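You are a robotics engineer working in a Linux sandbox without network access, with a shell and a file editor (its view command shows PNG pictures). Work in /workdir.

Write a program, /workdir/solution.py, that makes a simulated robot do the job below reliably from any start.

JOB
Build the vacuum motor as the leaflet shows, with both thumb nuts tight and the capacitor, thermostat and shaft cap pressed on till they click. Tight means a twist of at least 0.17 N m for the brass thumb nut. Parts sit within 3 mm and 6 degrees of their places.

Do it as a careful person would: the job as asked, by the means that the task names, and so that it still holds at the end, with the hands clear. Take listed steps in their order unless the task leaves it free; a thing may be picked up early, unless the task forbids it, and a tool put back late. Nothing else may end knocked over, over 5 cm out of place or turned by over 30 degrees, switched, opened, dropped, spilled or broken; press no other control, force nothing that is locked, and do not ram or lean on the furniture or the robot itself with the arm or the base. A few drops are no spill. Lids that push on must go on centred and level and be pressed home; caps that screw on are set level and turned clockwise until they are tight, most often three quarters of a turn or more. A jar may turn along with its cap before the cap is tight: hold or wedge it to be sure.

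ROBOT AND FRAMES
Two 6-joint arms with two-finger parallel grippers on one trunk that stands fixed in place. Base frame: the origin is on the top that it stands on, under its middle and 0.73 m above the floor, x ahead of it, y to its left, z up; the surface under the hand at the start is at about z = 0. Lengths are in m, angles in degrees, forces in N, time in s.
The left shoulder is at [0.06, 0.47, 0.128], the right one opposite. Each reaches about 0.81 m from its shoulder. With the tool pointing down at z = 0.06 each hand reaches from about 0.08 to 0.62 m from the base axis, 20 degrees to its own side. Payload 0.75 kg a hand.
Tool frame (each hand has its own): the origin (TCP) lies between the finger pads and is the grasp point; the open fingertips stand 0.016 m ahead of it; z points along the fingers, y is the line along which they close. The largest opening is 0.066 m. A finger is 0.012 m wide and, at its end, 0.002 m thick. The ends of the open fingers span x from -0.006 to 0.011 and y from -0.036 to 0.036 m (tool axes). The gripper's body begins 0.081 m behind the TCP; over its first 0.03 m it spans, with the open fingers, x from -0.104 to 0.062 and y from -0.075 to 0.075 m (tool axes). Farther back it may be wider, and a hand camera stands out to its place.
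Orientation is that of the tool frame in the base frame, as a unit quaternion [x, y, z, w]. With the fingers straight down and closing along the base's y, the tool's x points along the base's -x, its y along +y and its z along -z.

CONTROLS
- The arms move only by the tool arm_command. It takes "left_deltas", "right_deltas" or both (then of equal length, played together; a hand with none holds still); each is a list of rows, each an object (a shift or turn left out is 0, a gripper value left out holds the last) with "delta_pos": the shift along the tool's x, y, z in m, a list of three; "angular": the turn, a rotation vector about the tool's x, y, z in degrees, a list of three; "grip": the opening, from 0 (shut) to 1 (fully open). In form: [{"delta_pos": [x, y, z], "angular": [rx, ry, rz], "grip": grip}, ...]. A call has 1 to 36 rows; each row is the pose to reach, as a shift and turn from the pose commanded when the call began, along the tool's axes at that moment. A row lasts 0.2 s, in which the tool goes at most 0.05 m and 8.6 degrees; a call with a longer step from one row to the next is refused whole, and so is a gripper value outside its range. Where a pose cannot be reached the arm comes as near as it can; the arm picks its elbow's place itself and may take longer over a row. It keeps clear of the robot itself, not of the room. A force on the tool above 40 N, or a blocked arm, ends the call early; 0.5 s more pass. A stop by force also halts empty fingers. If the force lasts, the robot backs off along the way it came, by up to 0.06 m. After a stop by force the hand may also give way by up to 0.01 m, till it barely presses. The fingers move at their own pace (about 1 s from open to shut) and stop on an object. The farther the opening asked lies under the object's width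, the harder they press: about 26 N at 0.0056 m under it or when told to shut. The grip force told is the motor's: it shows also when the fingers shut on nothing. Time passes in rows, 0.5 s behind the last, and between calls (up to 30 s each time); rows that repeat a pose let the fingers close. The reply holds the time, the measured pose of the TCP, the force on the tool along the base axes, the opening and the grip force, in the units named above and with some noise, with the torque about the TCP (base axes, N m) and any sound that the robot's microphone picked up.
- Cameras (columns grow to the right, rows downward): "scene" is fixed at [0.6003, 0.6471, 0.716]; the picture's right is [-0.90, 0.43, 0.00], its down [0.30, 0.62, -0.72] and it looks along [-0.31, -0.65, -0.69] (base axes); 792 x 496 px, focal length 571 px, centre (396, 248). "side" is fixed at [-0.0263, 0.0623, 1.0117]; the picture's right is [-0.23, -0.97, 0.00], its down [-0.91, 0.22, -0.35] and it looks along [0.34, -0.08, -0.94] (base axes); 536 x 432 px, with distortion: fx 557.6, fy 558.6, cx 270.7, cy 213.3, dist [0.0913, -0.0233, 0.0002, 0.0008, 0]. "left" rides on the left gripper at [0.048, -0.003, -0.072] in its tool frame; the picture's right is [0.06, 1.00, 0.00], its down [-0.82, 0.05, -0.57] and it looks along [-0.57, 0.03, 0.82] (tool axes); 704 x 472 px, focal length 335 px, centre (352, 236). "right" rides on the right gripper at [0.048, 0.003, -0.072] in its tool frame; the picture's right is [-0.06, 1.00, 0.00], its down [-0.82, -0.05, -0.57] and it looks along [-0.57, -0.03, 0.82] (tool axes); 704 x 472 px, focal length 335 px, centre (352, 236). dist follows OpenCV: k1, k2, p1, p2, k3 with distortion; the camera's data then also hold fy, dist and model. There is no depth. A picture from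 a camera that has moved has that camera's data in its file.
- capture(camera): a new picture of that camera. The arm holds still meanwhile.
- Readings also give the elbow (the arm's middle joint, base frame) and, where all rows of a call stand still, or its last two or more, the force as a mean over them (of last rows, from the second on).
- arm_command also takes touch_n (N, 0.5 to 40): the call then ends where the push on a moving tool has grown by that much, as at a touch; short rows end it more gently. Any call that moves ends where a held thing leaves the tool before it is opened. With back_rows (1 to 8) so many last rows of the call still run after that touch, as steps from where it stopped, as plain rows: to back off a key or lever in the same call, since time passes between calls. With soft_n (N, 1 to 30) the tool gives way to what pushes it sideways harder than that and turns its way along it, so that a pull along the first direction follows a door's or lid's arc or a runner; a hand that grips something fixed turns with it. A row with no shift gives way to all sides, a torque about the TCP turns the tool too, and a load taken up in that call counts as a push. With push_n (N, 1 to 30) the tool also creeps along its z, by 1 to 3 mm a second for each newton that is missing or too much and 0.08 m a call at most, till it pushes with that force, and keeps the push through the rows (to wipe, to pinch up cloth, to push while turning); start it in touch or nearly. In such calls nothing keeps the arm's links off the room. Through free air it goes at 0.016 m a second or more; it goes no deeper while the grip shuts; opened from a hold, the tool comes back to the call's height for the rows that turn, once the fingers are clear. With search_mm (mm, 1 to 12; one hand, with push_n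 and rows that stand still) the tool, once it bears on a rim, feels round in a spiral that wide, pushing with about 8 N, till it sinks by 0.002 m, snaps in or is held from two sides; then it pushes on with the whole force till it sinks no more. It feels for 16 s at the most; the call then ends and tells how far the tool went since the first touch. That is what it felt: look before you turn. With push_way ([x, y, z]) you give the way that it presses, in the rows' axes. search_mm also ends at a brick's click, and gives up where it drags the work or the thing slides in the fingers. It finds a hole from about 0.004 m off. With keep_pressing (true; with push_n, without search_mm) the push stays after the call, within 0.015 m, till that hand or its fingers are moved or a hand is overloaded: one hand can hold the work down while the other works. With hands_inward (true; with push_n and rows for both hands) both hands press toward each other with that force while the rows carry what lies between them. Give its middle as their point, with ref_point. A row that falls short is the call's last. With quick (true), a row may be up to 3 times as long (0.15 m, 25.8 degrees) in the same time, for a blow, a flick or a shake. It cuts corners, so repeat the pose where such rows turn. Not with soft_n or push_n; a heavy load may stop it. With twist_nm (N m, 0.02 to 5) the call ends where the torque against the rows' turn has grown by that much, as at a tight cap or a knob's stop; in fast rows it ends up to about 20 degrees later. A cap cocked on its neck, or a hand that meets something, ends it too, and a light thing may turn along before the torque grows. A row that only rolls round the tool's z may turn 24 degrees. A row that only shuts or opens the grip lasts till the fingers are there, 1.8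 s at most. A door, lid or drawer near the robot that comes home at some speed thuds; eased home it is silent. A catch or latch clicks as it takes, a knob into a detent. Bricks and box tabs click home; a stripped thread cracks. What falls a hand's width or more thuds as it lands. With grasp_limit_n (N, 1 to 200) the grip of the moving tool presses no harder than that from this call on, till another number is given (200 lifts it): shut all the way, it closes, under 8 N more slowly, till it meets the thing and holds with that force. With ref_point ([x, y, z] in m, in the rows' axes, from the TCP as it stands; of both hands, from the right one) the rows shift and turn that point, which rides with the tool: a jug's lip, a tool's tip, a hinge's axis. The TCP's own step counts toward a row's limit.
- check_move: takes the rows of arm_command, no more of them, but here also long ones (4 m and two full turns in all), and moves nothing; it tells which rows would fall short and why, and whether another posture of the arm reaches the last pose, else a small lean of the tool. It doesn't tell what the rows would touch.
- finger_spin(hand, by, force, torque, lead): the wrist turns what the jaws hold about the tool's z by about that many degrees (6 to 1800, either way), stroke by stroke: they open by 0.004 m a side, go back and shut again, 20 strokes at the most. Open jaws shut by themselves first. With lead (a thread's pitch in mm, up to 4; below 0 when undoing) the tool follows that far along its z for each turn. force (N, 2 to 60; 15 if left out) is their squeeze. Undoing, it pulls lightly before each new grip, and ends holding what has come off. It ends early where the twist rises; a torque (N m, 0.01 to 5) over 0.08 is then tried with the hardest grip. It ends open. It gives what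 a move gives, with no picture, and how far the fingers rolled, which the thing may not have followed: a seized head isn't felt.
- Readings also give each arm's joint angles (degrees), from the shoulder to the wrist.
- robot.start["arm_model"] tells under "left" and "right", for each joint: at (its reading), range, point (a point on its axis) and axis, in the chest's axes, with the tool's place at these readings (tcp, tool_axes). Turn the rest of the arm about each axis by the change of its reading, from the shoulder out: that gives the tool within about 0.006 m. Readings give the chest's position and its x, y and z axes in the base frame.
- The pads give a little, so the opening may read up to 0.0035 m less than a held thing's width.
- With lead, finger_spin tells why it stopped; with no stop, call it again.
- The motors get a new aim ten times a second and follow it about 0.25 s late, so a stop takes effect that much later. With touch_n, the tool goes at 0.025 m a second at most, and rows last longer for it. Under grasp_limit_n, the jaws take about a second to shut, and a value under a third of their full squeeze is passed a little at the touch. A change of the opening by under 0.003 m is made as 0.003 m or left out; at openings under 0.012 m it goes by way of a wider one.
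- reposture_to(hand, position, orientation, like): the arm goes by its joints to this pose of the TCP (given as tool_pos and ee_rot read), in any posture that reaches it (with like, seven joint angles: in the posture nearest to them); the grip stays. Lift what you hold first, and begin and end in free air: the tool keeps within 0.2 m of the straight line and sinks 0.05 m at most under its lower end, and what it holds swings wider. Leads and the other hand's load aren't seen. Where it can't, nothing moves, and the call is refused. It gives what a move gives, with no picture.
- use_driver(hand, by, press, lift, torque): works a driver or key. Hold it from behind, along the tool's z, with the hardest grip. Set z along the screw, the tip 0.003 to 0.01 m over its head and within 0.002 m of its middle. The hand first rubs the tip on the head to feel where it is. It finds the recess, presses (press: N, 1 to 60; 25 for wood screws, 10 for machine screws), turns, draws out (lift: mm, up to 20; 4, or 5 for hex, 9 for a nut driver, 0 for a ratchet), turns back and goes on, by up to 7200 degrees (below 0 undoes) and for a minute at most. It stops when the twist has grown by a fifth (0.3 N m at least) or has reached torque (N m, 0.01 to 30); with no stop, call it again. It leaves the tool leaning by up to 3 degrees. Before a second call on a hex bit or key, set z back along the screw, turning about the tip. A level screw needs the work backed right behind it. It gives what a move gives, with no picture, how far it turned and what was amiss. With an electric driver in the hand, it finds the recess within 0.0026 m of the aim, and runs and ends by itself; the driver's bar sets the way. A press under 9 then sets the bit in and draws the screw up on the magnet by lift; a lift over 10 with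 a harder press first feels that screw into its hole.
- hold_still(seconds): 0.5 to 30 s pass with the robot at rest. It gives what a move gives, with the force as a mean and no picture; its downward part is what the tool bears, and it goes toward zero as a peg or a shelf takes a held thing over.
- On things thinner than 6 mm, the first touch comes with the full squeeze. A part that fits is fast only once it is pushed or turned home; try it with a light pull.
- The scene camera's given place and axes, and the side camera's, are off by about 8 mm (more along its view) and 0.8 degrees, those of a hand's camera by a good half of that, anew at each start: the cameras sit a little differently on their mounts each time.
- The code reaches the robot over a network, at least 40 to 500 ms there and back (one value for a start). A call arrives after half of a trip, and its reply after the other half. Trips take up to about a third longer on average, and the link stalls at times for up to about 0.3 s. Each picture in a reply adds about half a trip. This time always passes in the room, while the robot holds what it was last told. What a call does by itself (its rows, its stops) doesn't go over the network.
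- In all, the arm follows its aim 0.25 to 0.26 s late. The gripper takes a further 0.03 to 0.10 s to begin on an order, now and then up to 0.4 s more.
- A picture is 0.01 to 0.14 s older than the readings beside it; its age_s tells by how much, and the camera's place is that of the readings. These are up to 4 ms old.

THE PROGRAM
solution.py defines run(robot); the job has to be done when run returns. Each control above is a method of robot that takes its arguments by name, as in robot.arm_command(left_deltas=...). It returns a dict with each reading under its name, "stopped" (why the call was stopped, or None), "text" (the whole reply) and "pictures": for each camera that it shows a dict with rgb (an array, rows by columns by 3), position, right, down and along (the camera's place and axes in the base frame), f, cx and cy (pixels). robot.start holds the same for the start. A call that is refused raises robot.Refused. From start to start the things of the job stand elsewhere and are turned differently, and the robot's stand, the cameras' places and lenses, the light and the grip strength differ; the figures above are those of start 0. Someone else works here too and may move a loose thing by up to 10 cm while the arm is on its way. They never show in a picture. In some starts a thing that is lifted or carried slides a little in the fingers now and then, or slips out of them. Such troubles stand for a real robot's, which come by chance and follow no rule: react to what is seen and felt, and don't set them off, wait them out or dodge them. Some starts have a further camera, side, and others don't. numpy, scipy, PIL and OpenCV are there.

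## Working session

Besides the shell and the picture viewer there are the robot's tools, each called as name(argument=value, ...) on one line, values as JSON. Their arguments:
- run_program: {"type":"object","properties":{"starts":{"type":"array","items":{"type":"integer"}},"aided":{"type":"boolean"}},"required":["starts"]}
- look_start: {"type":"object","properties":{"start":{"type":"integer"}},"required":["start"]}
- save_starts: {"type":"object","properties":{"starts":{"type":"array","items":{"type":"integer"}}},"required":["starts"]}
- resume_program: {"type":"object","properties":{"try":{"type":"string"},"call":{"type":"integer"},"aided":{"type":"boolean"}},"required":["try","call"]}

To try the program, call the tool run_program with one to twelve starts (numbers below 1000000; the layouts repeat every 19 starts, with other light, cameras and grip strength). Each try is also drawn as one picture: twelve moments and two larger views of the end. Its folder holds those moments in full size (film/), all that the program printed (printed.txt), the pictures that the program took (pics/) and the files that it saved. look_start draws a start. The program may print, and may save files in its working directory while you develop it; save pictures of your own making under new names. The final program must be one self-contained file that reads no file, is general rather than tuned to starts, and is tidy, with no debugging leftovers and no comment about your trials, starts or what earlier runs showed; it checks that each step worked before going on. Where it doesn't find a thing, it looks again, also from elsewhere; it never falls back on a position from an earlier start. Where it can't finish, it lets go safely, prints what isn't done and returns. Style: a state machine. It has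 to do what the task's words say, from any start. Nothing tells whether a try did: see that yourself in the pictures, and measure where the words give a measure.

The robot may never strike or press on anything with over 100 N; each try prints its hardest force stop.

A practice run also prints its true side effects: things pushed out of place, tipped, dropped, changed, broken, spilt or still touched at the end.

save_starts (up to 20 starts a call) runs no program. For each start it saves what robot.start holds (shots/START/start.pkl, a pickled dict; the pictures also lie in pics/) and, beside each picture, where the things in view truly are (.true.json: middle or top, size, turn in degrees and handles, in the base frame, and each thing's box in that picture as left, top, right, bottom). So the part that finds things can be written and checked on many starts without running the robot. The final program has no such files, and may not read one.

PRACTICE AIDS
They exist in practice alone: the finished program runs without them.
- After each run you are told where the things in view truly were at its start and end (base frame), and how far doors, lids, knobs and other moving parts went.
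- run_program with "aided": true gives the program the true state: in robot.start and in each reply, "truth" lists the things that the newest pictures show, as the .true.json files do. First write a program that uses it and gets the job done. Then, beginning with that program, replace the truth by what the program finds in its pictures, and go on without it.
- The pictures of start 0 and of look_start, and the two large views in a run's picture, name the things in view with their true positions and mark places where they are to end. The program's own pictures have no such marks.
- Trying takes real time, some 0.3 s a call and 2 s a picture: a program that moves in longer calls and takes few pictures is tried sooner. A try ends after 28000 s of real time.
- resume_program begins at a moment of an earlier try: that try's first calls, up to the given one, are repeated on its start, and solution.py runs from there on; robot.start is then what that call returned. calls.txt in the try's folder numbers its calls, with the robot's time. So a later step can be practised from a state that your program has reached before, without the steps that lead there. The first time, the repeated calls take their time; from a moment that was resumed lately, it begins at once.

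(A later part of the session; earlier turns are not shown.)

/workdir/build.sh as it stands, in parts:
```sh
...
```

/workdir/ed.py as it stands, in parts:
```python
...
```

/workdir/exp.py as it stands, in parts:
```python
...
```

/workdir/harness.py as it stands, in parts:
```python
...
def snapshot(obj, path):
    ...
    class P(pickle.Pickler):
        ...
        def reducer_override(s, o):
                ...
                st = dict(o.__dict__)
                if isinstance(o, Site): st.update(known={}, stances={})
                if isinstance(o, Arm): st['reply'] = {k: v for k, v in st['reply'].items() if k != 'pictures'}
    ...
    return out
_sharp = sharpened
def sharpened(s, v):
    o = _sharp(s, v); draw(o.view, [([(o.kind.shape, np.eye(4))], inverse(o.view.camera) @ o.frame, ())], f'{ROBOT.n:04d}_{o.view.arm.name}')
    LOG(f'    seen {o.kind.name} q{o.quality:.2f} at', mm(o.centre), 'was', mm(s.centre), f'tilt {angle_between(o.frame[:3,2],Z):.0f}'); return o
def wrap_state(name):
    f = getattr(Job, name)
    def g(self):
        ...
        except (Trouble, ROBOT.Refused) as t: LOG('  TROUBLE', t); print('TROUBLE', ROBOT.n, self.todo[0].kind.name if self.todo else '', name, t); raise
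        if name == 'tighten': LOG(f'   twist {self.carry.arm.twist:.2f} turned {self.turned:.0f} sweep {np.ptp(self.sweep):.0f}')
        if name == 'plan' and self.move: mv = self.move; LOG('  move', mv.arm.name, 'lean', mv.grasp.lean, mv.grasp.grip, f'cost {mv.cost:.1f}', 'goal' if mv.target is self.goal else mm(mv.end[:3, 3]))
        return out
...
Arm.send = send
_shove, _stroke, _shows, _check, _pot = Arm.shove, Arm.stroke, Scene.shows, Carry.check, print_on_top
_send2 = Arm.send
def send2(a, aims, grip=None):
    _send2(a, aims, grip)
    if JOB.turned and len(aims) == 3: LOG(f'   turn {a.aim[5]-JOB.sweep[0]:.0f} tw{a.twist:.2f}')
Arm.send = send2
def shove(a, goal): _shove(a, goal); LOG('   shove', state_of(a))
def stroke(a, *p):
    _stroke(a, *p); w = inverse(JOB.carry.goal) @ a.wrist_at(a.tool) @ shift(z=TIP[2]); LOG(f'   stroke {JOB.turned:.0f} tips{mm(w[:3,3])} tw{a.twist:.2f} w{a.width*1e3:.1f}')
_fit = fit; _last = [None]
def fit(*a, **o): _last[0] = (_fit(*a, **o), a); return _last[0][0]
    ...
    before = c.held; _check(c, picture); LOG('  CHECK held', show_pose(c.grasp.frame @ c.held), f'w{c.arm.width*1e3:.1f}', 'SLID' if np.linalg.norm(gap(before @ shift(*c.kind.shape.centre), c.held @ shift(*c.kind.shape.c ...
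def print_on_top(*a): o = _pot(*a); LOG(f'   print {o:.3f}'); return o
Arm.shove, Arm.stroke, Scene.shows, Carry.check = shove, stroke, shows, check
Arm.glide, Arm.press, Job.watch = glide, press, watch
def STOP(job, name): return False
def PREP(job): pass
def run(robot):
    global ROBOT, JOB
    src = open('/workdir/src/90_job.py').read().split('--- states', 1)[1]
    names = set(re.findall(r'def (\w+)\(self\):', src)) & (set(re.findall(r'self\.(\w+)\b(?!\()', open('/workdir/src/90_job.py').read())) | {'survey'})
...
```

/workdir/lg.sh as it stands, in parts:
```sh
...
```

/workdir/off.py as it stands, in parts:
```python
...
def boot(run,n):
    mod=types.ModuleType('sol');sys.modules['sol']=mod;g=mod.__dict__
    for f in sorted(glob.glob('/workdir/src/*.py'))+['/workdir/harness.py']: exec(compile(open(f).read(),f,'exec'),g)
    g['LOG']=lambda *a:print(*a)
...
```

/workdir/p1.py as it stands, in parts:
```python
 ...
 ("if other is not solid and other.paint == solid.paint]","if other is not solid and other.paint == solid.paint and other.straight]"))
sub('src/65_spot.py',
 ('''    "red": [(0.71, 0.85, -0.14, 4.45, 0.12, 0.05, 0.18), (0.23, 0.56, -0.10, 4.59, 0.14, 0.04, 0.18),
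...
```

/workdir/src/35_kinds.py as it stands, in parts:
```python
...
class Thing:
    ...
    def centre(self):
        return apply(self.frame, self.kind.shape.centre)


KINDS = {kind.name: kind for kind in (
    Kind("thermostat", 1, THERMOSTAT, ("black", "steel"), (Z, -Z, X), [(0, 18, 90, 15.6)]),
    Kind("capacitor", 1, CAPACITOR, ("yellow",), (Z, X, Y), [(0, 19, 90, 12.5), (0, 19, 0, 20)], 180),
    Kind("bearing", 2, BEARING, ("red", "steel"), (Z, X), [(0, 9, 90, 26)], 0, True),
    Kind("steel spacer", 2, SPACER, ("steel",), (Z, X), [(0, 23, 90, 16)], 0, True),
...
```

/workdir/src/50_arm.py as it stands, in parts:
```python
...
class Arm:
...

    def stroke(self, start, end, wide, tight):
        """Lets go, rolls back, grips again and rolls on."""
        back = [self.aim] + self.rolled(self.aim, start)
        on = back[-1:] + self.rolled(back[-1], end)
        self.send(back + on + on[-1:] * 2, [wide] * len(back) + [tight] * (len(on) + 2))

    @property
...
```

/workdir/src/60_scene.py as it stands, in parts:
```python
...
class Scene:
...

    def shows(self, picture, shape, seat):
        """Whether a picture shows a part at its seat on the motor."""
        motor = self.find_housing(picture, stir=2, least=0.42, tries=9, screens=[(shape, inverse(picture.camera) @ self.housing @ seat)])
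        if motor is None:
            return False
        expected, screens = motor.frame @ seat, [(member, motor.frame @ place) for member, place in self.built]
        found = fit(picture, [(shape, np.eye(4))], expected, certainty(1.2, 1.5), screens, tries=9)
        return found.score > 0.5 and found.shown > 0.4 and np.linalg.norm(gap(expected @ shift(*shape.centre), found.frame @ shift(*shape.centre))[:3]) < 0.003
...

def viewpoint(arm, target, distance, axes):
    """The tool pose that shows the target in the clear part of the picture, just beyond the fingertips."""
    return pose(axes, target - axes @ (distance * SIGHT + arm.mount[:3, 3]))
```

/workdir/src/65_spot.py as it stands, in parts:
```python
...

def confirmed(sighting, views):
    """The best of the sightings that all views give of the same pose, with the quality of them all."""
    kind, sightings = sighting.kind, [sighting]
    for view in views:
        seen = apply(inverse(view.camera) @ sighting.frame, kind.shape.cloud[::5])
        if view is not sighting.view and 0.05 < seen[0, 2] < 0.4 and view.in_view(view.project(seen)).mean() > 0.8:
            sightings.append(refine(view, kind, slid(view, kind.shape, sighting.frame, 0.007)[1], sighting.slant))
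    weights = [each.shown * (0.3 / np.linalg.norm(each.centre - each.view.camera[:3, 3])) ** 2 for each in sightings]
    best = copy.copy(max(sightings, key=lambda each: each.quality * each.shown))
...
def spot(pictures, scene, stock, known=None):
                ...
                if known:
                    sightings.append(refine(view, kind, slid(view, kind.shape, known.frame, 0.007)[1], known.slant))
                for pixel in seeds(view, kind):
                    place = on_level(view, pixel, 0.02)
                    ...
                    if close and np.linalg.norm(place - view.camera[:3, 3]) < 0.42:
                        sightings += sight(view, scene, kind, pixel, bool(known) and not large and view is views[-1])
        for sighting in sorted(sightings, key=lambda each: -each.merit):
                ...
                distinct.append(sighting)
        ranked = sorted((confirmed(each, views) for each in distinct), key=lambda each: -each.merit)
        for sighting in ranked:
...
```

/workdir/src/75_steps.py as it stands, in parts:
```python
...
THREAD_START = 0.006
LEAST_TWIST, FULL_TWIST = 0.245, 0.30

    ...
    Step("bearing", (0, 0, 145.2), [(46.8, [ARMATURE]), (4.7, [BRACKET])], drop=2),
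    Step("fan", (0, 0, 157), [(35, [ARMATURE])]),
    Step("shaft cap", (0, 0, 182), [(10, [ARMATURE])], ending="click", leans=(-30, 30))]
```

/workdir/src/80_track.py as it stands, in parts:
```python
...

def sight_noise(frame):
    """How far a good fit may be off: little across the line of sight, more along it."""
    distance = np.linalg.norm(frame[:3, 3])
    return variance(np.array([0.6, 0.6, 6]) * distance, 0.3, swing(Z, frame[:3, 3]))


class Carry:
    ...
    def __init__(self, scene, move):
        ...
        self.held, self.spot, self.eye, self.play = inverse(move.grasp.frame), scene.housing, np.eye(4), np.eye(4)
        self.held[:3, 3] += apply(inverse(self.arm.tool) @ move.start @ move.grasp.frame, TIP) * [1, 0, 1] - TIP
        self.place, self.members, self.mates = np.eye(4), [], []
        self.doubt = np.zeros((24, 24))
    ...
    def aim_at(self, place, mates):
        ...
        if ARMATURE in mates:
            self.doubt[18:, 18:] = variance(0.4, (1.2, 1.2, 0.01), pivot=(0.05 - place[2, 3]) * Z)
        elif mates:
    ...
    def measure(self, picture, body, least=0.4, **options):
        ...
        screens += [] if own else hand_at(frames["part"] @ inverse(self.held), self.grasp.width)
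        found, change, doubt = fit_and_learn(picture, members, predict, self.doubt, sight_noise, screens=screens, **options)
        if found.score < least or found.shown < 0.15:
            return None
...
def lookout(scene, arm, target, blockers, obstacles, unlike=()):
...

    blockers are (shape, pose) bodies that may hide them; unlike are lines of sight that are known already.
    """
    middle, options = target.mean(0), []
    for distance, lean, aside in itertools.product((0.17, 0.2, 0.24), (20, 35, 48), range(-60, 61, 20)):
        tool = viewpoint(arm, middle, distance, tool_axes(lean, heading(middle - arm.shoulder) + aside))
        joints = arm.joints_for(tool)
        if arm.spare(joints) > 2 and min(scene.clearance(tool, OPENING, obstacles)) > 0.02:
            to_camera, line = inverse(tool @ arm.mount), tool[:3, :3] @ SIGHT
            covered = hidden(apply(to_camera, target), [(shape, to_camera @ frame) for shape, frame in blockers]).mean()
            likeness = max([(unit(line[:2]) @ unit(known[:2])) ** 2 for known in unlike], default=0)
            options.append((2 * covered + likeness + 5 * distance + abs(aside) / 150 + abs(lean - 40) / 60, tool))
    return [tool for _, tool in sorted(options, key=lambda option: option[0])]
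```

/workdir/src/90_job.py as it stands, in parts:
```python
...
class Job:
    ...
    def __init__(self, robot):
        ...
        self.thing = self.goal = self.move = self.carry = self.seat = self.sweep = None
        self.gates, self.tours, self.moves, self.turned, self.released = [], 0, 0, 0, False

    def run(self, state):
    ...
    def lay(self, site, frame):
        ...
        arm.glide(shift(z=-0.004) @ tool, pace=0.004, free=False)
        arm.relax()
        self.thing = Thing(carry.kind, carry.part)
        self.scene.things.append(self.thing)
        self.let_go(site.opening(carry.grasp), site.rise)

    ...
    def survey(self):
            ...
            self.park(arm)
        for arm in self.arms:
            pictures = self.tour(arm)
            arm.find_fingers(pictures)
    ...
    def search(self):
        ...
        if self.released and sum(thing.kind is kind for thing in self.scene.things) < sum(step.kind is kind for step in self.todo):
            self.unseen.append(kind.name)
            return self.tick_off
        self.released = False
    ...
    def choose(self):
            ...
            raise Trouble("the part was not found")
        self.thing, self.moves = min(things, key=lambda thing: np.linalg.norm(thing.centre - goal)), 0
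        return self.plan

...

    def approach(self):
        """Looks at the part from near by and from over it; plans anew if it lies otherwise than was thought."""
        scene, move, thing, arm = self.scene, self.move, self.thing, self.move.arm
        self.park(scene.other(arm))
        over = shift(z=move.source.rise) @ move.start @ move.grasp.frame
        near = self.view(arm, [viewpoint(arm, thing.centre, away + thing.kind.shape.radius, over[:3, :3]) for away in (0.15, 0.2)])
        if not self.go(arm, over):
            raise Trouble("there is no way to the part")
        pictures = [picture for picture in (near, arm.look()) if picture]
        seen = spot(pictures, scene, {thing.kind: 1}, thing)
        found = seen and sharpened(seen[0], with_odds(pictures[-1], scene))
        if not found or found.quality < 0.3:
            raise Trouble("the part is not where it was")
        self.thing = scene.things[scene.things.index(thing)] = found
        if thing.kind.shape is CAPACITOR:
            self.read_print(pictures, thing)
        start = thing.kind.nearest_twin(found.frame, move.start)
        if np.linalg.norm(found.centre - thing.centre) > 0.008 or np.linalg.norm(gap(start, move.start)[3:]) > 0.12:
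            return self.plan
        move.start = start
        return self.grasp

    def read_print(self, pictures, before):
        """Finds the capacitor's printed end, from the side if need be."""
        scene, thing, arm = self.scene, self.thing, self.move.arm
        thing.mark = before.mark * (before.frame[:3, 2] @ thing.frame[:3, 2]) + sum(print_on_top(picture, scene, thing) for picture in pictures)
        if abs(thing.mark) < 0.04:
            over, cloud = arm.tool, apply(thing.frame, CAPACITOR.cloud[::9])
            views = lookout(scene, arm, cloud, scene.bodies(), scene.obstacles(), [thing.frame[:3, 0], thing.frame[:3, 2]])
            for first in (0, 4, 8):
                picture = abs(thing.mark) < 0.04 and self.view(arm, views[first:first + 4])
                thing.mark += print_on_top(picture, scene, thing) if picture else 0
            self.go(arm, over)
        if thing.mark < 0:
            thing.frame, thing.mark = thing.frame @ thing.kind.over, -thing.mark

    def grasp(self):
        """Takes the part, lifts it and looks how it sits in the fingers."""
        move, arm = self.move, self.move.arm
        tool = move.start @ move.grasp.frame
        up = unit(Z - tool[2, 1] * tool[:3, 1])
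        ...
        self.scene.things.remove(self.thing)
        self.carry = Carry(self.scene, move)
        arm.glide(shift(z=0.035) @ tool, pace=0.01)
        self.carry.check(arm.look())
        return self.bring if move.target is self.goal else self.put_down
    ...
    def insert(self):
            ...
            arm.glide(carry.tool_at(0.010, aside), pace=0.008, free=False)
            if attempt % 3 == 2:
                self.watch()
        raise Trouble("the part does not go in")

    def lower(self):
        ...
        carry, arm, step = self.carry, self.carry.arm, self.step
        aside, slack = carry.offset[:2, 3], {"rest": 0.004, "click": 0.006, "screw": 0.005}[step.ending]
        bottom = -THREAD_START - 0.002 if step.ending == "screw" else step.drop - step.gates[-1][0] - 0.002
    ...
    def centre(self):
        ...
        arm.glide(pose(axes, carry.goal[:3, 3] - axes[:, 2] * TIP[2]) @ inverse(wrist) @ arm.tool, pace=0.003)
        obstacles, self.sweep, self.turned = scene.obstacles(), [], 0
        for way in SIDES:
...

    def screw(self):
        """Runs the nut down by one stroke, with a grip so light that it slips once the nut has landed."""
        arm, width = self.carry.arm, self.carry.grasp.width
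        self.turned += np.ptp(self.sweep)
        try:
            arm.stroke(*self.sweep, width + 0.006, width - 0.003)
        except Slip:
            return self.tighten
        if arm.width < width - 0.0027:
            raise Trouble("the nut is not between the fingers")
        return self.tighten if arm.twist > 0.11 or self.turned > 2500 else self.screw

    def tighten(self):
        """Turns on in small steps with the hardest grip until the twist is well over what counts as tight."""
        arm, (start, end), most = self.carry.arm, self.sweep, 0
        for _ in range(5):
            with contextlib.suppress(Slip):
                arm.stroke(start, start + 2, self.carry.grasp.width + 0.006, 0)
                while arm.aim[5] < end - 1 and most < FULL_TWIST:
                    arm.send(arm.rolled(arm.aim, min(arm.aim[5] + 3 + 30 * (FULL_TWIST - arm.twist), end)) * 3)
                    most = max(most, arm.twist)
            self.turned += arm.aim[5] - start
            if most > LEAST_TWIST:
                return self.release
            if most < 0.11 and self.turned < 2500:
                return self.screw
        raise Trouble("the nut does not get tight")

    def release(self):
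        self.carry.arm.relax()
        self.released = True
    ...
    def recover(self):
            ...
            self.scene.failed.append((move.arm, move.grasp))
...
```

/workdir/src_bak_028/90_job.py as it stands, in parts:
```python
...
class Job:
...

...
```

```bash
cd /workdir && cat > p2.py <<'E'
from ed import sub
import re
sub('src/65_spot.py',
 ('''def confirmed(sighting, views):
    """The best of the sightings that all views give of the same pose, with the quality of them all."""
    kind, sightings = sighting.kind, [sighting]
    for view in views:
        seen = apply(inverse(view.camera) @ sighting.frame, kind.shape.cloud[::5])
        if view is not sighting.view and 0.05 < seen[0, 2] < 0.4 and view.in_view(view.project(seen)).mean() > 0.8:
            sightings.append(refine(view, kind, slid(view, kind.shape, sighting.frame, 0.007)[1], sighting.slant))
''','''def share_in_view(picture, thing):
    seen = apply(inverse(picture.camera) @ thing.frame, thing.kind.shape.cloud[::5])
    return picture.in_view(picture.project(seen)).mean() * (0.05 < seen[0, 2] < 0.4)


def resighted(thing, view):
    return refine(view, thing.kind, slid(view, thing.kind.shape, thing.frame, 0.007)[1], thing.slant)


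def confirmed(sighting, views, look):
    """The best of the sightings that all views give of the same pose, with the quality of them all."""
    sightings = [sighting] + [look(sighting, view) for view in views if view is not sighting.view and share_in_view(view, sighting) > 0.8]
'''),
 ('''                    sightings.append(refine(view, kind, slid(view, kind.shape, known.frame, 0.007)[1], known.slant))
''','''                    sightings += [resighted(known, view), sharpened(known, view)]
'''),
 ("bool(known) and not large and view is views[-1])","bool(known) and not large and view in views[-2:])"),
 ("(confirmed(each, views) for each in distinct)","(confirmed(each, views, sharpened if known else resighted) for each in distinct)"))
sub('src/60_scene.py',
 ('''    def shows(self, picture, shape, seat):
        """Whether a picture shows a part at its seat on the motor."""
        motor = self.find_housing(picture, stir=2, least=0.42, tries=9, screens=[(shape, inverse(picture.camera) @ self.housing @ seat)])
        if motor is None:
''','''    def shows(self, picture, shape, seat):
        """Whether a picture shows a part at its seat on the motor."""
        screens = [(shape, inverse(picture.camera) @ self.housing @ seat)]
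        motor = (self.find_housing(picture, stir=2, least=0.42, tries=9, screens=screens)
                 or self.find_housing(picture, stir=8, slide=45, tries=36))
        if motor is None:
'''),
 ('''def viewpoint(arm, target, distance, axes):
    """The tool pose that shows the target in the clear part of the picture, just beyond the fingertips."""
    return pose(axes, target - axes @ (distance * SIGHT + arm.mount[:3, 3]))''',
 '''def viewpoint(arm, target, distance, axes, sight=SIGHT):
    """The tool pose that shows the target along a line of sight; the usual one passes just beyond the fingertips."""
    return pose(axes, target - axes @ (distance * sight + arm.mount[:3, 3]))'''))
sub('src/80_track.py',
 ('''def sight_noise(frame):
    """How far a good fit may be off: little across the line of sight, more along it."""
    distance = np.linalg.norm(frame[:3, 3])
    return variance(np.array([0.6, 0.6, 6]) * distance, 0.3, swing(Z, frame[:3, 3]))
''','''def sight_noise(frame, slender=False):
    """How far a good fit may be off: little across the line of sight, more along it, most for slender things."""
    shifts = np.array([0.6, 0.6, 50 if slender else 6]) * np.linalg.norm(frame[:3, 3])
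    return variance(shifts, 2 if slender else 0.3, swing(Z, frame[:3, 3]))
'''),
 ('''        self.held[:3, 3] += apply(inverse(self.arm.tool) @ move.start @ move.grasp.frame, TIP) * [1, 0, 1] - TIP
''',''),
 ('''        found, change, doubt = fit_and_learn(picture, members, predict, self.doubt, sight_noise, screens=screens, **options)
''','''        noise = functools.partial(sight_noise, slender=body == "mate")
        found, change, doubt = fit_and_learn(picture, members, predict, self.doubt, noise, screens=screens, **options)
'''),
 ("variance(0.4, (1.2, 1.2, 0.01), pivot","variance(0.4, (0.8, 0.8, 0.01), pivot"),
 ('''    middle, options = target.mean(0), []
    for distance, lean, aside in itertools.product((0.17, 0.2, 0.24), (20, 35, 48), range(-60, 61, 20)):
        tool = viewpoint(arm, middle, distance, tool_axes(lean, heading(middle - arm.shoulder) + aside))
''','''    middle, options = target.mean(0), []
    dip = 12 + 85 * middle[2]
    for distance, slant, aside in itertools.product((0.17, 0.2, 0.24), (34, 48, 62), range(-60, 61, 20)):
        towards = heading(middle - arm.shoulder) + aside
        tool = viewpoint(arm, middle, distance, tool_axes(slant - dip, towards), about(Y, -dip)[:, 2])
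'''),
 ("to_camera, line = inverse(tool @ arm.mount), tool[:3, :3] @ SIGHT","to_camera, line = inverse(tool @ arm.mount), about(Z, towards)[:, 0]"),
 ("abs(lean - 40) / 60, tool))","abs(slant - 53) / 60, tool))"),
 ('''    blockers are (shape, pose) bodies that may hide them; unlike are lines of sight that are known already.
''','''    blockers are (shape, pose) bodies that may hide them; unlike are lines of sight that are known already.
    The higher the points are, the more room the picture leaves for what is under them.
'''))
sub('src/50_arm.py',
 ('''    def stroke(self, start, end, wide, tight):
        """Lets go, rolls back, grips again and rolls on."""
        back = [self.aim] + self.rolled(self.aim, start)
        on = back[-1:] + self.rolled(back[-1], end)
        self.send(back + on + on[-1:] * 2, [wide] * len(back) + [tight] * (len(on) + 2))
''','''    def regrip(self, roll, opening):
        """Lets go, rolls to an angle and grips again."""
        back = [self.aim] + self.rolled(self.aim, roll)
        self.send(back + back[-1:], [opening] * len(back) + [0])
'''))
sub('src/75_steps.py',("LEAST_TWIST, FULL_TWIST = 0.245, 0.30","LEAST_TWIST, FULL_TWIST = 0.26, 0.30\nMOST_TURNING = 3000"))
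s=open('src/90_job.py').read()
def between(a,b,new):
    global s
    i,j=s.index(a),s.index(b);s=s[:i]+new+s[j:]
between('    def approach(self):','    def grasp(self):','''    def approach(self):
        """Looks at the part from near by and from over it, and from the sides while its pose is in doubt."""
        scene, move, thing, arm = self.scene, self.move, self.thing, self.move.arm
        self.park(scene.other(arm))
        over = shift(z=move.source.rise) @ move.start @ move.grasp.frame
        near = self.view(arm, [viewpoint(arm, thing.centre, away + thing.kind.shape.radius, over[:3, :3]) for away in (0.15, 0.2)])
        if not self.go(arm, over):
            raise Trouble("there is no way to the part")
        last = [picture for picture in (near, arm.look()) if picture]
        found = self.examine(last)
        while len(self.pictures) < 3 and (found.lead < 0.15 or not (self.pictures or alike(found, thing)) or not found.marked):
            known = [found.centre - picture.camera[:3, 3] for picture in self.pictures + last]
            cloud = apply(found.frame, thing.kind.shape.cloud[::9])
            picture = self.view(arm, lookout(scene, arm, cloud, scene.bodies(), scene.obstacles(), known)[:6])
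            if not picture:
                break
            self.pictures.append(picture)
            found = self.examine(last)
        self.thing = scene.things[scene.things.index(thing)] = found
        start = thing.kind.nearest_twin(found.frame, move.start)
        if np.linalg.norm(found.centre - thing.centre) > 0.008 or np.linalg.norm(gap(start, move.start)[3:]) > 0.12:
            return self.plan
        if np.linalg.norm(gap(arm.tool, over)[:3]) > 0.02 and not self.go(arm, over):
            raise Trouble("there is no way to the part")
        move.start = start
        return self.grasp

    def examine(self, last):
        """The part as the close pictures show it; its exact place is taken from the last that has all of it in view."""
        scene, thing, pictures = self.scene, self.thing, self.pictures + last
        seen = spot(pictures, scene, {thing.kind: 1}, thing)
        clearest = seen and max(last[::-1], key=lambda picture: min(share_in_view(picture, seen[0]), 0.9))
        found = seen and sharpened(seen[0], with_odds(clearest, scene))
        if not found or found.quality < 0.3:
            raise Trouble("the part is not where it was")
        found.lead = seen[0].lead
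        if thing.kind.shape is CAPACITOR:
            found.mark = thing.mark * (thing.frame[:3, 2] @ found.frame[:3, 2]) + sum(print_on_top(each, scene, found) for each in pictures)
            if found.mark < 0:
                found.frame, found.mark = found.frame @ thing.kind.over, -found.mark
        return found

''')
between('    def screw(self):','    def release(self):','''    def screw(self):
        """Turns the nut on by one sweep of the wrist, in steps that get smaller as the twist grows."""
        arm, width, (start, end) = self.carry.arm, self.carry.grasp.width, self.sweep
        arm.regrip(start, width + 0.006)
        while arm.aim[5] < end - 1:
            if arm.width < width - 0.0035:
                raise Trouble("the nut is not between the fingers")
            before = self.twist
            arm.send(arm.rolled(arm.aim, min(arm.aim[5] + min(70 * (FULL_TWIST + 0.06 - before), 21), end)) * 3)
            self.twist = max(arm.twist, before - 0.02)
            if arm.twist > (LEAST_TWIST if before > LEAST_TWIST else FULL_TWIST):
                self.twist = math.inf
                return self.release
        self.turned += end - start
        if self.turned > MOST_TURNING:
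            raise Trouble("the nut does not get tight")
        return self.screw

    def revisit(self):
        """Takes the hand back to a nut that is on its stud but not tight."""
        scene, move = self.scene, self.move
        if not self.go(move.arm, shift(z=0.03) @ scene.housing @ self.seat @ move.grasp.frame, move.grasp.width + 0.01):
            raise Trouble("there is no way to the nut")
        self.carry = Carry(scene, move)
        self.carry.aim_at(shift(z=self.step.gates[0][0]) @ self.seat, [])
        if not self.carry.watch(move.arm.look()):
            raise Trouble("the motor is not where it was")
        return self.centre

''')
open('src/90_job.py','w').write(s)
sub('src/90_job.py',
 ("        self.gates, self.tours, self.moves, self.turned, self.released = [], 0, 0, 0, False\n",
  "        self.gates, self.pictures, self.released = [], [], False\n        self.tours = self.moves = self.turned = self.twist = 0\n"),
 ("        self.thing = Thing(carry.kind, carry.part)\n","        self.thing, self.pictures = Thing(carry.kind, carry.part), []\n"),
 ('''            self.unseen.append(kind.name)
''','''            if self.step.ending == "screw" and self.twist < math.inf:
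                return self.revisit
            self.unseen.append(kind.name)
'''),
 ("        self.thing, self.moves = min(things, key=lambda thing: np.linalg.norm(thing.centre - goal)), 0\n",
  "        self.thing = min(things, key=lambda thing: np.linalg.norm(thing.centre - goal))\n        self.pictures, self.moves, self.twist = [], 0, 0\n"),
 ('''        self.carry = Carry(self.scene, move)
        arm.glide(shift(z=0.035)''','''        self.carry = Carry(self.scene, move)
        self.carry.held[:3, 3] += (apply(inverse(arm.tool) @ tool, TIP) - TIP) * [1, 0, 1]
        arm.glide(shift(z=0.035)'''),
 ('''            if attempt % 3 == 2:
                self.watch()
''','''            if attempt % 3 == 2:
                carry.aim_at(carry.place, mates if attempt % 2 else [])
                self.watch()
'''),
 ("        arm.relax()\n        arm.grip(wide)\n","        arm.relax()\n        self.released = True\n        arm.grip(wide)\n"),
 ("if carry and (self.turned or not carry.holds or","if carry and (self.released or not carry.holds or"),
 ("        self.move, self.gates, self.turned = None, [], 0\n        for arm in self.arms:\n            self.park(arm)","        for arm in self.arms:\n            self.park(arm)"))
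sub('src/35_kinds.py',
 ('''        return apply(self.frame, self.kind.shape.centre)
''','''        return apply(self.frame, self.kind.shape.centre)

    @property
    def marked(self):
        """Whether its top is known, which for the capacitor takes a look at its print."""
        return self.kind.shape is not CAPACITOR or self.mark > 0.04
'''))
sub('harness.py',
 ("        if name == 'tighten': LOG(f'   twist {self.carry.arm.twist:.2f} turned {self.turned:.0f} sweep {np.ptp(self.sweep):.0f}')\n",
  "        if name == 'screw':\n            a = self.carry.arm; w = inverse(self.carry.goal) @ a.wrist_at(a.tool) @ shift(z=TIP[2]); LOG(f'   stroke {self.turned:.0f} tips{mm(w[:3,3])} w{a.width*1e3:.1f} tw', *TW); TW.clear()\n"),
 ("_shove, _stroke, _shows, _check, _pot = Arm.shove, Arm.stroke, Scene","TW = []\n_shove, _shows, _check, _pot = Arm.shove, Scene"),
 ("    if JOB.turned and len(aims) == 3: LOG(f'   turn {a.aim[5]-JOB.sweep[0]:.0f} tw{a.twist:.2f}')","    if JOB.released and JOB.sweep and len(aims) == 3 and grip is None and JOB.carry: TW.append(f'{a.twist*100:.0f}')"),
 ('''def stroke(a, *p):
    _stroke(a, *p); w = inverse(JOB.carry.goal) @ a.wrist_at(a.tool) @ shift(z=TIP[2]); LOG(f'   stroke {JOB.turned:.0f} tips{mm(w[:3,3])} tw{a.twist:.2f} w{a.width*1e3:.1f}')
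''',''),
 ("Arm.shove, Arm.stroke, Scene.shows, Carry.check = shove, stroke, shows, check","Arm.shove, Scene.shows, Carry.check = shove, shows, check"),
 ('''_sharp = sharpened
def sharpened(s, v):
    o = _sharp(s, v); draw(o.view, [([(o.kind.shape, np.eye(4))], inverse(o.view.camera) @ o.frame, ())], f'{ROBOT.n:04d}_{o.view.arm.name}')
    LOG(f'    seen {o.kind.name} q{o.quality:.2f} at', mm(o.centre), 'was', mm(s.centre), f'tilt {angle_between(o.frame[:3,2],Z):.0f}'); return o
''','''_exam = Job.examine
def examine(job, last):
    o = _exam(job, last); draw(o.view, [([(o.kind.shape, np.eye(4))], inverse(o.view.camera) @ o.frame, ())], f'{ROBOT.n:04d}_{o.view.arm.name}')
    LOG(f'    seen {o.kind.name} q{o.quality:.2f} lead {o.lead:.2f} n{len(job.pictures)} at', mm(o.centre), 'moved', mm(o.centre - job.thing.centre), f'{o.kind.difference(o.frame, job.thing.frame):.0f}deg tilt {angle_between(o.frame[:3,2],Z):.0f}', f'mark {o.mark:.2f}' if o.mark else ''); return o
Job.examine = examine
'''),
 ("def print_on_top(*a): o = _pot(*a); LOG(f'   print {o:.3f}'); return o\n",""),
 ("                if isinstance(o, Site):","                if isinstance(o, Job): st['pictures'] = []\n                if isinstance(o, Site):"))
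open('exp.py','w').write('''def PREP(job):
    for k,v in dict(pictures=[],twist=0).items(): vars(job).setdefault(k,v)
''')
E
python3 p2.py && ./build.sh harness.py exp.py && sed -i 's/def conf(s,views):/def conf(s,views,look):/;s/_conf(s,views)/_conf(s,views,look)/' t32.py && python3 t32.py | grep -A1 lead; ls runs/029*/snap | sort -n | tr '\n' ' '
```

```text
2322 solution.py
(959, 961) 2.3s lead 0.28
  up [-0.01  0.01  1.  ] at [ 222. -195.   19.] q1 1.46 all 1.39 merit 5.6 size 16.0
--
(963, 965) 2.0s lead 0.43
  up [-0.  0.  1.] at [ 223. -194.   19.] q1 1.36 all 1.24 merit 4.9 size 15.7
--
(959, 961, 963, 965) 3.6s lead 0.4
  up [-0.01  0.01  1.  ] at [ 222. -195.   19.] q1 1.46 all 1.34 merit 5.4 size 16.0
--
(986, 988) 1.6s lead 0.24
  up [ 0.65 -0.76  0.  ] at [129.  -5.   8.] q1 1.26 all 1.20 merit 5.1 size 17.7
--
(995, 997) 1.3s lead 0.23
  up [ 0.61 -0.8  -0.  ] at [129.  -5.   8.] q1 1.06 all 1.03 merit 3.9 size 14.7
--
(986, 988, 993, 995) 2.8s lead 0.36
  up [ 0.65 -0.76 -0.  ] at [129.  -5.   8.] q1 1.06 all 1.08 merit 4.5 size 17.7
--
(1032, 1033) 0.5s lead 0.47
  up [ 0.61 -0.79  0.01] at [128.  -3.   9.] q1 1.22 all 1.15 merit 4.6 size 16.4
574.pkl 583.pkl 586.pkl 588.pkl 593.pkl 600.pkl 607.pkl 612.pkl 619.pkl 622.pkl 629.pkl 630.pkl 633.pkl 634.pkl 635.pkl 636.pkl 637.pkl 638.pkl 639.pkl 640.pkl 641.pkl 642.pkl 643.pkl 644.pkl 645.pkl 646.pkl 647.pkl 648.pkl 649.pkl 650.pkl 651.pkl 652.pkl 653.pkl 654.pkl 655.pkl 656.pkl 657.pkl 658.pkl 664.pkl 734.pkl 736.pkl 800.pkl 802.pkl 870.pkl 872.pkl 940.pkl 942.pkl 1004.pkl 1006.pkl 
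```

```bash
cd /workdir && echo "029_start2 619" > resume.txt
```

```text
(no output)
```

resume_program(try="029_start2", call=619)

```text
start 2: the program ran to its end; ended at 1884 s after 272 calls; force stops 0; side effects: none; picture: runs/031_start2/film.png
truly, at the start (base frame, m): motor housing middle [0.318, 0.085, 0.092], turned -90.0 degrees; ball bearing middle [0.28, 0.214, 0.018], turned -18.0 degrees; ball bearing middle [0.374, -0.283, 0.018], turned 163.0 degrees; long steel spacer middle [0.175, 0.339, 0.016], turned -57.0 degrees; short nylon spacer middle [0.258, -0.179, 0.022], turned 114.0 degrees; long steel spacer middle [0.233, 0.31, 0.028], turned 87.0 degrees; short nylon spacer middle [0.398, -0.225, 0.022], turned 7.0 degrees; field coil middle [0.365, 0.412, 0.03], turned -96.0 degrees; armature middle [0.359, -0.046, 0.031], turned -71.0 degrees; brush plate middle [0.458, 0.3, 0.029], turned -90.0 degrees; carbon brush middle [0.345, 0.279, 0.021], turned -30.0 degrees; carbon brush middle [0.428, -0.134, 0.021], turned -139.0 degrees; end bracket middle [0.471, 0.138, 0.019], turned -107.0 degrees; cooling fan middle [0.331, -0.159, 0.024], turned 30.0 degrees; brass thumb nut middle [0.225, -0.065, 0.023], turned -51.0 degrees; brass thumb nut middle [0.484, -0.182, 0.023], turned 90.0 degrees
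truly, at the end (base frame, m): motor housing middle [0.318, 0.086, 0.092], turned -92.0 degrees; ball bearing middle [0.318, 0.086, 0.062], turned 161.0 degrees; ball bearing middle [0.318, 0.086, 0.164], turned 109.0 degrees; long steel spacer middle [0.317, 0.048, 0.072], turned 50.0 degrees; long steel spacer middle [0.319, 0.124, 0.072], turned 74.0 degrees; short nylon spacer middle [0.316, 0.048, 0.142], turned 43.0 degrees; field coil middle [0.317, 0.087, 0.099], turned -92.0 degrees; armature middle [0.318, 0.086, 0.124], turned 135.0 degrees; brush plate middle [0.318, 0.087, 0.127], turned -91.0 degrees; carbon brush middle [0.286, 0.088, 0.142], turned 88.0 degrees; carbon brush middle [0.35, 0.087, 0.142], turned -92.0 degrees; end bracket middle [0.318, 0.085, 0.159], turned -92.0 degrees; cooling fan middle [0.317, 0.086, 0.182], turned 45.0 degrees; brass thumb nut middle [0.319, 0.124, 0.169], turned -59.0 degrees; brass thumb nut middle [0.316, 0.048, 0.169], turned 151.0 degrees; red shaft cap middle [0.318, 0.086, 0.202], turned -4.0 degrees
The motor is built.
calls 891 t 1883.6
```

```bash
cd /workdir; W=150 ./lg.sh 031
```

```text
619 0s BRING thumb nut cpu2
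622 1376s INSERT thumb nut cpu2
624 1376s CHECK held [-1.6 -0. 1.9] [-0.1 1.2 0.] w20.4 
624 1376s WATCH [-2.5 -0.6 13.] [0. -0.1 -0.] play [-0.1 -0.1 0.] [-0. 0. -0.1] held [-1.6 -0. 1.9] [-0.1 1.2 0.]
625 1381s off [-0.3 0.1 14.7] [0.1 -0.6 0.] F[-7.9, 12.0, -5.8] w20.4 
627 1381s CHECK held [-1.6 0. 1.9] [0. 1.5 0.] w20.4 
627 1381s WATCH [0.4 0.2 14.8] [0.1 -0.4 -0.1] play [-0.1 -0.1 0.] [-0. 0. -0.1] held [-1.6 0. 1.9] [0. 1.5 0.]
628 1385s off [-0.1 -0.4 4.] [-0.1 -0.1 -0.1] F[7.2, -13.0, 5.6] w20.4 
629 1387s off [-0. 0. -2.4] [-0.1 0.1 -0.1] F[4.6, -8.6, 2.3] w20.4 
630 1389s off [-0. -0.1 -7.7] [-0.2 0.2 -0.1] F[7.6, -12.1, 4.1] w20.4 
630 1389s CENTRE thumb nut cpu5
633 1394s off [-6.2 -0.1 -7.7] [-0.1 1.8 -0.] F[2.7, -2.8, 0.3] w28.4 
639 1404s stroke 94 tips[-1.3 0.1 -0.5] w20.8 tw 3 1 2 2 8
645 1414s stroke 188 tips[-1.4 0.1 -0.7] w20.8 tw 2 2 5 1 0
651 1425s stroke 282 tips[-1.5 0.2 -0.5] w20.4 tw 3 3 1 1 2
657 1435s stroke 376 tips[-1.6 1. -0.6] w20.4 tw 2 8 -2 1 2
663 1446s stroke 470 tips[-1.8 1. -0.1] w20.4 tw 1 3 4 3 4
669 1457s stroke 564 tips[-1.9 0.5 0.3] w20.4 tw 5 2 2 2 6
675 1468s stroke 658 tips[-1.8 0. 0.7] w20.4 tw 6 0 4 2 4
681 1479s stroke 752 tips[-1.6 0.9 1.6] w20.4 tw 5 3 4 3 2
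687 1490s stroke 846 tips[-1.8 1.1 1.9] w20.4 tw 4 2 4 3 5
693 1501s stroke 940 tips[-1.8 -0.3 -0.1] w20.4 tw -1 5 4 1 2
699 1511s stroke 1034 tips[-1.7 0.6 1.9] w20.4 tw 4 5 2 5 4
705 1522s stroke 1128 tips[-1.5 -0.3 1.6] w20.4 tw 1 0 3 5 0
711 1533s stroke 1222 tips[-1.9 0.7 2.3] w20.4 tw 5 4 4 2 7
717 1544s stroke 1316 tips[-1.7 -0.3 2.9] w20.4 tw 2 5 4 5 6
723 1555s stroke 1410 tips[-1.8 0.6 3.] w20.4 tw 3 4 3 4 4
729 1566s stroke 1504 tips[-2. 1.3 2.4] w20.4 tw 1 2 -1 5 4
735 1576s stroke 1598 tips[-1.8 -0.2 3.] w20.4 tw 4 4 3 8 5
741 1587s stroke 1692 tips[-1.9 0.8 2.8] w20.4 tw 1 1 5 5 5
747 1598s stroke 1786 tips[-1.9 0.8 2.8] w20.4 tw 6 4 5 5 3
753 1609s stroke 1880 tips[-1.9 0.4 3.7] w20.4 tw 1 1 7 3 5
759 1619s stroke 1974 tips[-1.7 -0.7 3.7] w20.4 tw 6 -2 3 1 3
765 1630s stroke 2068 tips[-1.9 0.7 3.4] w20.4 tw 4 6 3 9 2
771 1641s stroke 2162 tips[-1.9 0.7 3.1] w20.4 tw 8 3 4 1 4
777 1652s stroke 2256 tips[-1.8 1.3 3.1] w20.4 tw 4 -1 6 12 14
781 1660s stroke 2256 tips[-2.5 0. 3.5] w20.4 tw 19 27 26
785 1664s SHOWS l True 0.72 shown 1.00 [1.2 -0.5 -0.8] [0.8 0.5 0.]
786 1664s SHOWS r True 0.67 shown 1.00 [-0.7 0.4 0.1] [-0.4 -0.2 0.]
786 1664s move right lean 30 (0, 9, 90, 26) cost 3.2 goal
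791 1679s seen bearing q1.76 lead 0.95 n0 at [372.4 -281.8 19.] moved [-0.1 1.5 1.3] 1deg tilt 1 
798 1692s CHECK held [-0.2 -0.1 0.7] [-0. 1.3 -0.] w24.4 
798 1692s BRING bearing cpu10
801 1707s INSERT bearing cpu11
803 1707s CHECK held [-0.3 -0.1 0.8] [0. 1.5 -0.] w24.4 
803 1707s WATCH [-3.2 2.6 10.] [0.3 0.7 -0.2] play [0.5 -0.1 0.] [0. 0.2 0.] held [-0.3 -0.1 0.8] [0. 1.4 -0.]
804 1712s off [-0.3 0.5 11.5] [-0.2 -0.1 -0.2] F[5.7, 11.6, 4.1] w24.4 
806 1712s CHECK held [-0.4 -0.1 0.8] [0. 1.5 -0.] w24.4 
806 1712s WATCH [-0.5 0.1 11.6] [-0.2 -0.2 -0.1] play [0.5 -0. 0.] [0. 0.2 0.] held [-0.4 -0.1 0.8] [0.1 1.4 -0.]
807 1717s off [0.8 1. 1.7] [0.2 -0.2 0.2] F[8.8, 22.0, 5.6] w24.4 
808 1719s off [0.2 -0.5 -4.2] [-0. -0.2 0.2] F[8.7, 20.3, 5.6] w24.4 
808 1719s INSERT bearing cpu15
810 1719s CHECK held [-0.4 -0. 0.8] [0.1 1.6 -0.] w24.4 
810 1719s WATCH [0.7 -0.7 38.8] [-0. 0.6 0.3] play [-0.9 -0.2 0.1] [-0. 0. -0.] held [-0.4 -0. 0.8] [0.2 1.5 -0.]
811 1724s off [0.2 -0.6 10.4] [-0.1 -0. 0.5] F[6.9, 16.8, 2.9] w24.4 
813 1724s CHECK held [-0.4 -0.1 0.8] [0.2 1.6 -0.1] w24.4 
813 1724s WATCH [0. -0.7 9.9] [-0.3 -0.1 0.3] play [-0.9 -0.2 0.2] [0. 0. 0.] held [-0.3 -0.1 0.7] [0.1 1.5 -0.1]
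814 1729s off [0.6 0. 6.3] [0.1 -0.2 0.3] F[1.0, 1.9, 0.5] w24.4 
815 1731s off [0. -0.6 -3.4] [-0.1 -0.1 0.2] F[5.0, 10.2, 4.4] w24.4 
816 1732s off [0.4 -0.5 -3.5] [0.1 -0.3 0.3] F[-1.0, -0.9, 0.9] w24.4 
820 1738s SHOWS l True 0.80 shown 1.00 [-0.3 -0.3 0.4] [0.1 -0.2 -0.]
821 1738s SHOWS r True 0.76 shown 0.64 [-0.4 -0.2 0.6] [0.3 -0.3 -0.]
821 1738s move left lean 40 (0, 20.5, 90, 19.2) cost 2.4 goal
826 1751s seen fan q1.39 lead 1.30 n0 at [331.2 -158.4 24.8] moved [1. 1.6 0.] 0deg tilt 1 
833 1763s CHECK held [1.8 -0.2 1.6] [-0.5 0.1 -0.4] w17.8 
833 1763s BRING fan cpu22
836 1777s INSERT fan cpu23
838 1777s CHECK held [1.8 -0.2 1.6] [-0.5 -0. -0.5] w17.8 
838 1777s WATCH [-0.7 1.4 16.5] [0. -0.2 0.5] play [-0.2 -0. -0.] [0. -0.1 -0.] held [1.6 -0.2 1.7] [-0.5 -0. -0.5]
839 1782s off [-0.4 0.3 9.5] [0. 0.3 0.1] F[-0.8, 0.3, 2.4] w17.8 
841 1782s CHECK held [1.7 -0.2 1.7] [-0.5 -0.1 -0.5] w17.8 
841 1782s WATCH [-0.6 0.1 9.3] [0. 0.2 0.1] play [0.1 0.1 -0.] [-0.1 0. -0.] held [1.6 -0.2 1.8] [-0.6 -0.2 -0.5]
842 1787s off [0.1 -0.3 4.6] [0.1 0.2 -0.1] F[-0.2, -0.9, 3.1] w17.8 
843 1788s off [-0.2 -0.7 -3.5] [-0.2 -0.1 -0.1] F[0.7, -1.9, 4.3] w17.8 
844 1791s off [-0.3 -0.2 -21.5] [-0.1 -0.2 0.2] F[-0.1, 0.1, 3.4] w17.8 
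845 1793s off [1. -0.1 -32.5] [0.1 -0.7 0.] F[-0.2, -0.1, 7.1] w17.8 
846 1795s shove off [1.3 -0.2 -32.6] [0.1 -0.8 -0.1] F[-1.5, 2.1, 8.2] w17.8 
847 1796s off [1.4 -0.2 -27.3] [0.2 -0.2 -0.5] F[-2.3, 2.9, -4.9] w17.8 
849 1796s CHECK held [1.5 -0.2 1.8] [-0.5 0.2 -0.5] w17.8 
849 1796s WATCH [1.6 -0.5 -27.] [0.2 -0. -0.4] play [0.1 0.2 -0.] [-0.1 0. -0.] held [1.6 -0.2 1.8] [-0.5 0.1 -0.5]
850 1802s off [2.5 0. -32.7] [0.1 -1.1 -0.1] F[0.8, -1.1, 10.1] w17.8 
851 1803s shove off [2.4 -0.1 -32.6] [0. -0.4 -0.4] F[-2.8, 6.5, 6.8] w17.8 
852 1805s off [-0.1 0.2 -25.] [-0.3 -0.3 0.2] F[2.0, -1.7, -6.7] w17.8 
854 1805s CHECK held [1.4 -0.1 1.8] [-0.4 0.7 -0.5] w17.8 
854 1805s WATCH [0. -0.2 -24.8] [-0.3 0.4 0.2] play [0.1 0.2 -0.] [-0.1 0. -0.] held [1.5 -0.2 1.7] [-0.4 0.8 -0.6]
855 1810s off [1.8 0.1 -33.1] [-0.1 -0.9 -0.3] F[1.4, -1.1, 8.1] w17.8 
859 1815s SHOWS l no motor 0.49 shown 0.09
860 1815s SHOWS r True 0.57 shown 1.00 [0.5 0.3 0.6] [0.1 -0.5 0.4]
860 1815s move left lean 30 (0, 8.5, 90, 17.2) cost 2.6 goal
865 1828s seen shaft cap q1.65 lead 0.27 n0 at [225.4 -195.4 19.7] moved [1.6 1.1 -0.1] 1deg tilt 1 
872 1841s CHECK held [-0. -0.1 -1.2] [0.1 0.9 -0.] w16.0 
872 1841s BRING shaft cap cpu35
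875 1853s INSERT shaft cap cpu35
877 1853s CHECK held [-0.5 -0. -1.] [0.3 1.5 -0.] w16.0 
877 1853s WATCH [-1. 1.9 19.1] [-0.5 0.1 0.1] play [0.3 -1.3 -0.1] [0.5 0.1 0.] held [-0.7 -0. -0.9] [0.3 1.4 -0.]
878 1858s off [0.1 0.3 11.1] [-0.7 -0.1 0.2] F[0.6, 0.4, 3.8] w16.0 
880 1858s CHECK held [-0.9 0. -0.8] [0.4 1.8 -0.] w16.0 
880 1858s WATCH [0.7 0.4 11.] [-0.5 0.3 0.3] play [0.3 -1.3 -0.1] [0.5 0.1 0.] held [-0.9 0. -0.8] [0.4 1.7 -0.]
881 1862s off [-0.3 0.9 3.2] [-0.4 0.3 0.4] F[7.0, -9.3, 3.1] w16.0 
882 1864s off [0.2 -0.7 -3.9] [-0.4 -0.5 0.1] F[4.2, -8.0, 2.6] w16.0 
883 1866s off [0.6 0. -8.6] [-0.2 -0.9 -0.] F[1.6, -1.7, 7.1] w16.0 
883 1866s CLICK shaft cap cpu39
884 1869s ! arm_command None ['heard: snap']
884 1869s press 12 off [-1.4 0.4 -9.7] [-0.3 -0.2 0.] F[-1.6, 3.2, 10.8] w16.0 ['snap']
888 1873s SHOWS l True 0.67 shown 1.00 [0.6 0.5 0.9] [0.4 0.7 0.]
889 1873s SHOWS r True 0.53 shown 1.00 [-0.6 0.4 0.5] [-0.7 0. 0.]
889 1873s RETIRE cpu40
891 1884s REPORT cpu40
```

```bash
cd /workdir && for d in runs/009_* runs/019_*; do echo $d $(stat -c %y $d/solution.py | cut -c12-19) $(stat -c %y $(ls -t $d/pics/*.png | tail -1) | cut -c12-19) $(stat -c %y $d/film.png | cut -c12-19) $(tail -1 $d/calls.txt); done; d=runs/031_start2; for f in snap/619.pkl snap/786.pkl snap/891.pkl film.png; do stat -c "%y %n" $d/$f; done; nproc; free -g | head -2; du -sh runs; df -h /workdir | tail -1
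cat > p3.py <<'E'
from ed import sub
sub('src/75_steps.py',('Step("fan", (0, 0, 157), [(35, [ARMATURE])])','Step("fan", (0, 0, 158), [(34, [ARMATURE])])'))
sub('src/90_job.py',
 ('{"rest": 0.004, "click": 0.006, "screw": 0.005}[step.ending]','0.006 if step.ending == "click" else 0.005'),
 ("obstacles, self.sweep, self.turned = scene.obstacles(), [], 0","obstacles, self.sweep = scene.obstacles(), []"),
 ("self.pictures, self.moves, self.twist = [], 0, 0\n","self.pictures, self.moves, self.turned, self.twist = [], 0, 0, 0\n"),
 ("            arm.send(arm.rolled(arm.aim, min(arm.aim[5] + min(70 * (FULL_TWIST + 0.06 - before), 21), end)) * 3)\n",
  "            step = min(70 * (FULL_TWIST + 0.06 - before), 21, end - arm.aim[5])\n            arm.send(arm.rolled(arm.aim, arm.aim[5] + step) * (2 if before < 0.09 else 6))\n"),
 ('''            raise Trouble("the nut does not get tight")
        return self.screw
''','''            raise Trouble("the nut does not get tight")
        return self.screw if abs(apply(arm.tool, TIP)[2] - self.carry.goal[2, 3]) < 0.003 else self.centre
'''),
 ('''        self.carry = Carry(scene, move)
        self.carry.aim_at(''','''        self.carry, self.turned = Carry(scene, move), 0
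        self.carry.aim_at('''))
sub('harness.py',("len(aims) == 3 and grip is None and JOB.carry","len(aims) in (2, 6) and grip is None and JOB.carry and a.width < .023"))
E
python3 p3.py && ./build.sh harness.py exp.py
```

```text
runs/009_start11 00:41:04 00:00:00 00:00:00 64 114.9 s arm_command
runs/009_start12 00:40:52 00:00:00 00:00:00 64 123.8 s arm_command
runs/009_start13 00:41:04 00:00:00 00:00:00 64 120.1 s arm_command
runs/009_start14 00:40:52 00:00:00 00:00:00 64 99.5 s arm_command
runs/009_start15 00:41:01 00:00:00 00:00:00 64 104.9 s arm_command
runs/009_start16 00:40:50 00:00:00 00:00:00 64 110.0 s arm_command
runs/009_start17 00:41:02 00:00:00 00:00:00 64 99.2 s arm_command
runs/009_start18 00:40:50 00:00:00 00:00:00 64 100.2 s arm_command
runs/019_start2 02:34:46 00:00:00 00:00:00 95 236.2 s arm_command
runs/019_start4 02:34:48 00:00:00 00:00:00 71 141.5 s capture
runs/019_start8 02:34:47 00:00:00 00:00:00 97 195.4 s arm_command
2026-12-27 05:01:15.942692727 +0000 runs/031_start2/snap/619.pkl
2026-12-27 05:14:40.137000394 +0000 runs/031_start2/snap/786.pkl
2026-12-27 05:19:31.158020463 +0000 runs/031_start2/snap/891.pkl
1970-01-01 00:00:00.000000000 +0000 runs/031_start2/film.png
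2
               total        used        free      shared  buff/cache   available
Mem:               3           0           3           0           0           3
1.2G	runs
/dev/vda        252G  2.7G   79G   4% /
2323 solution.py
```

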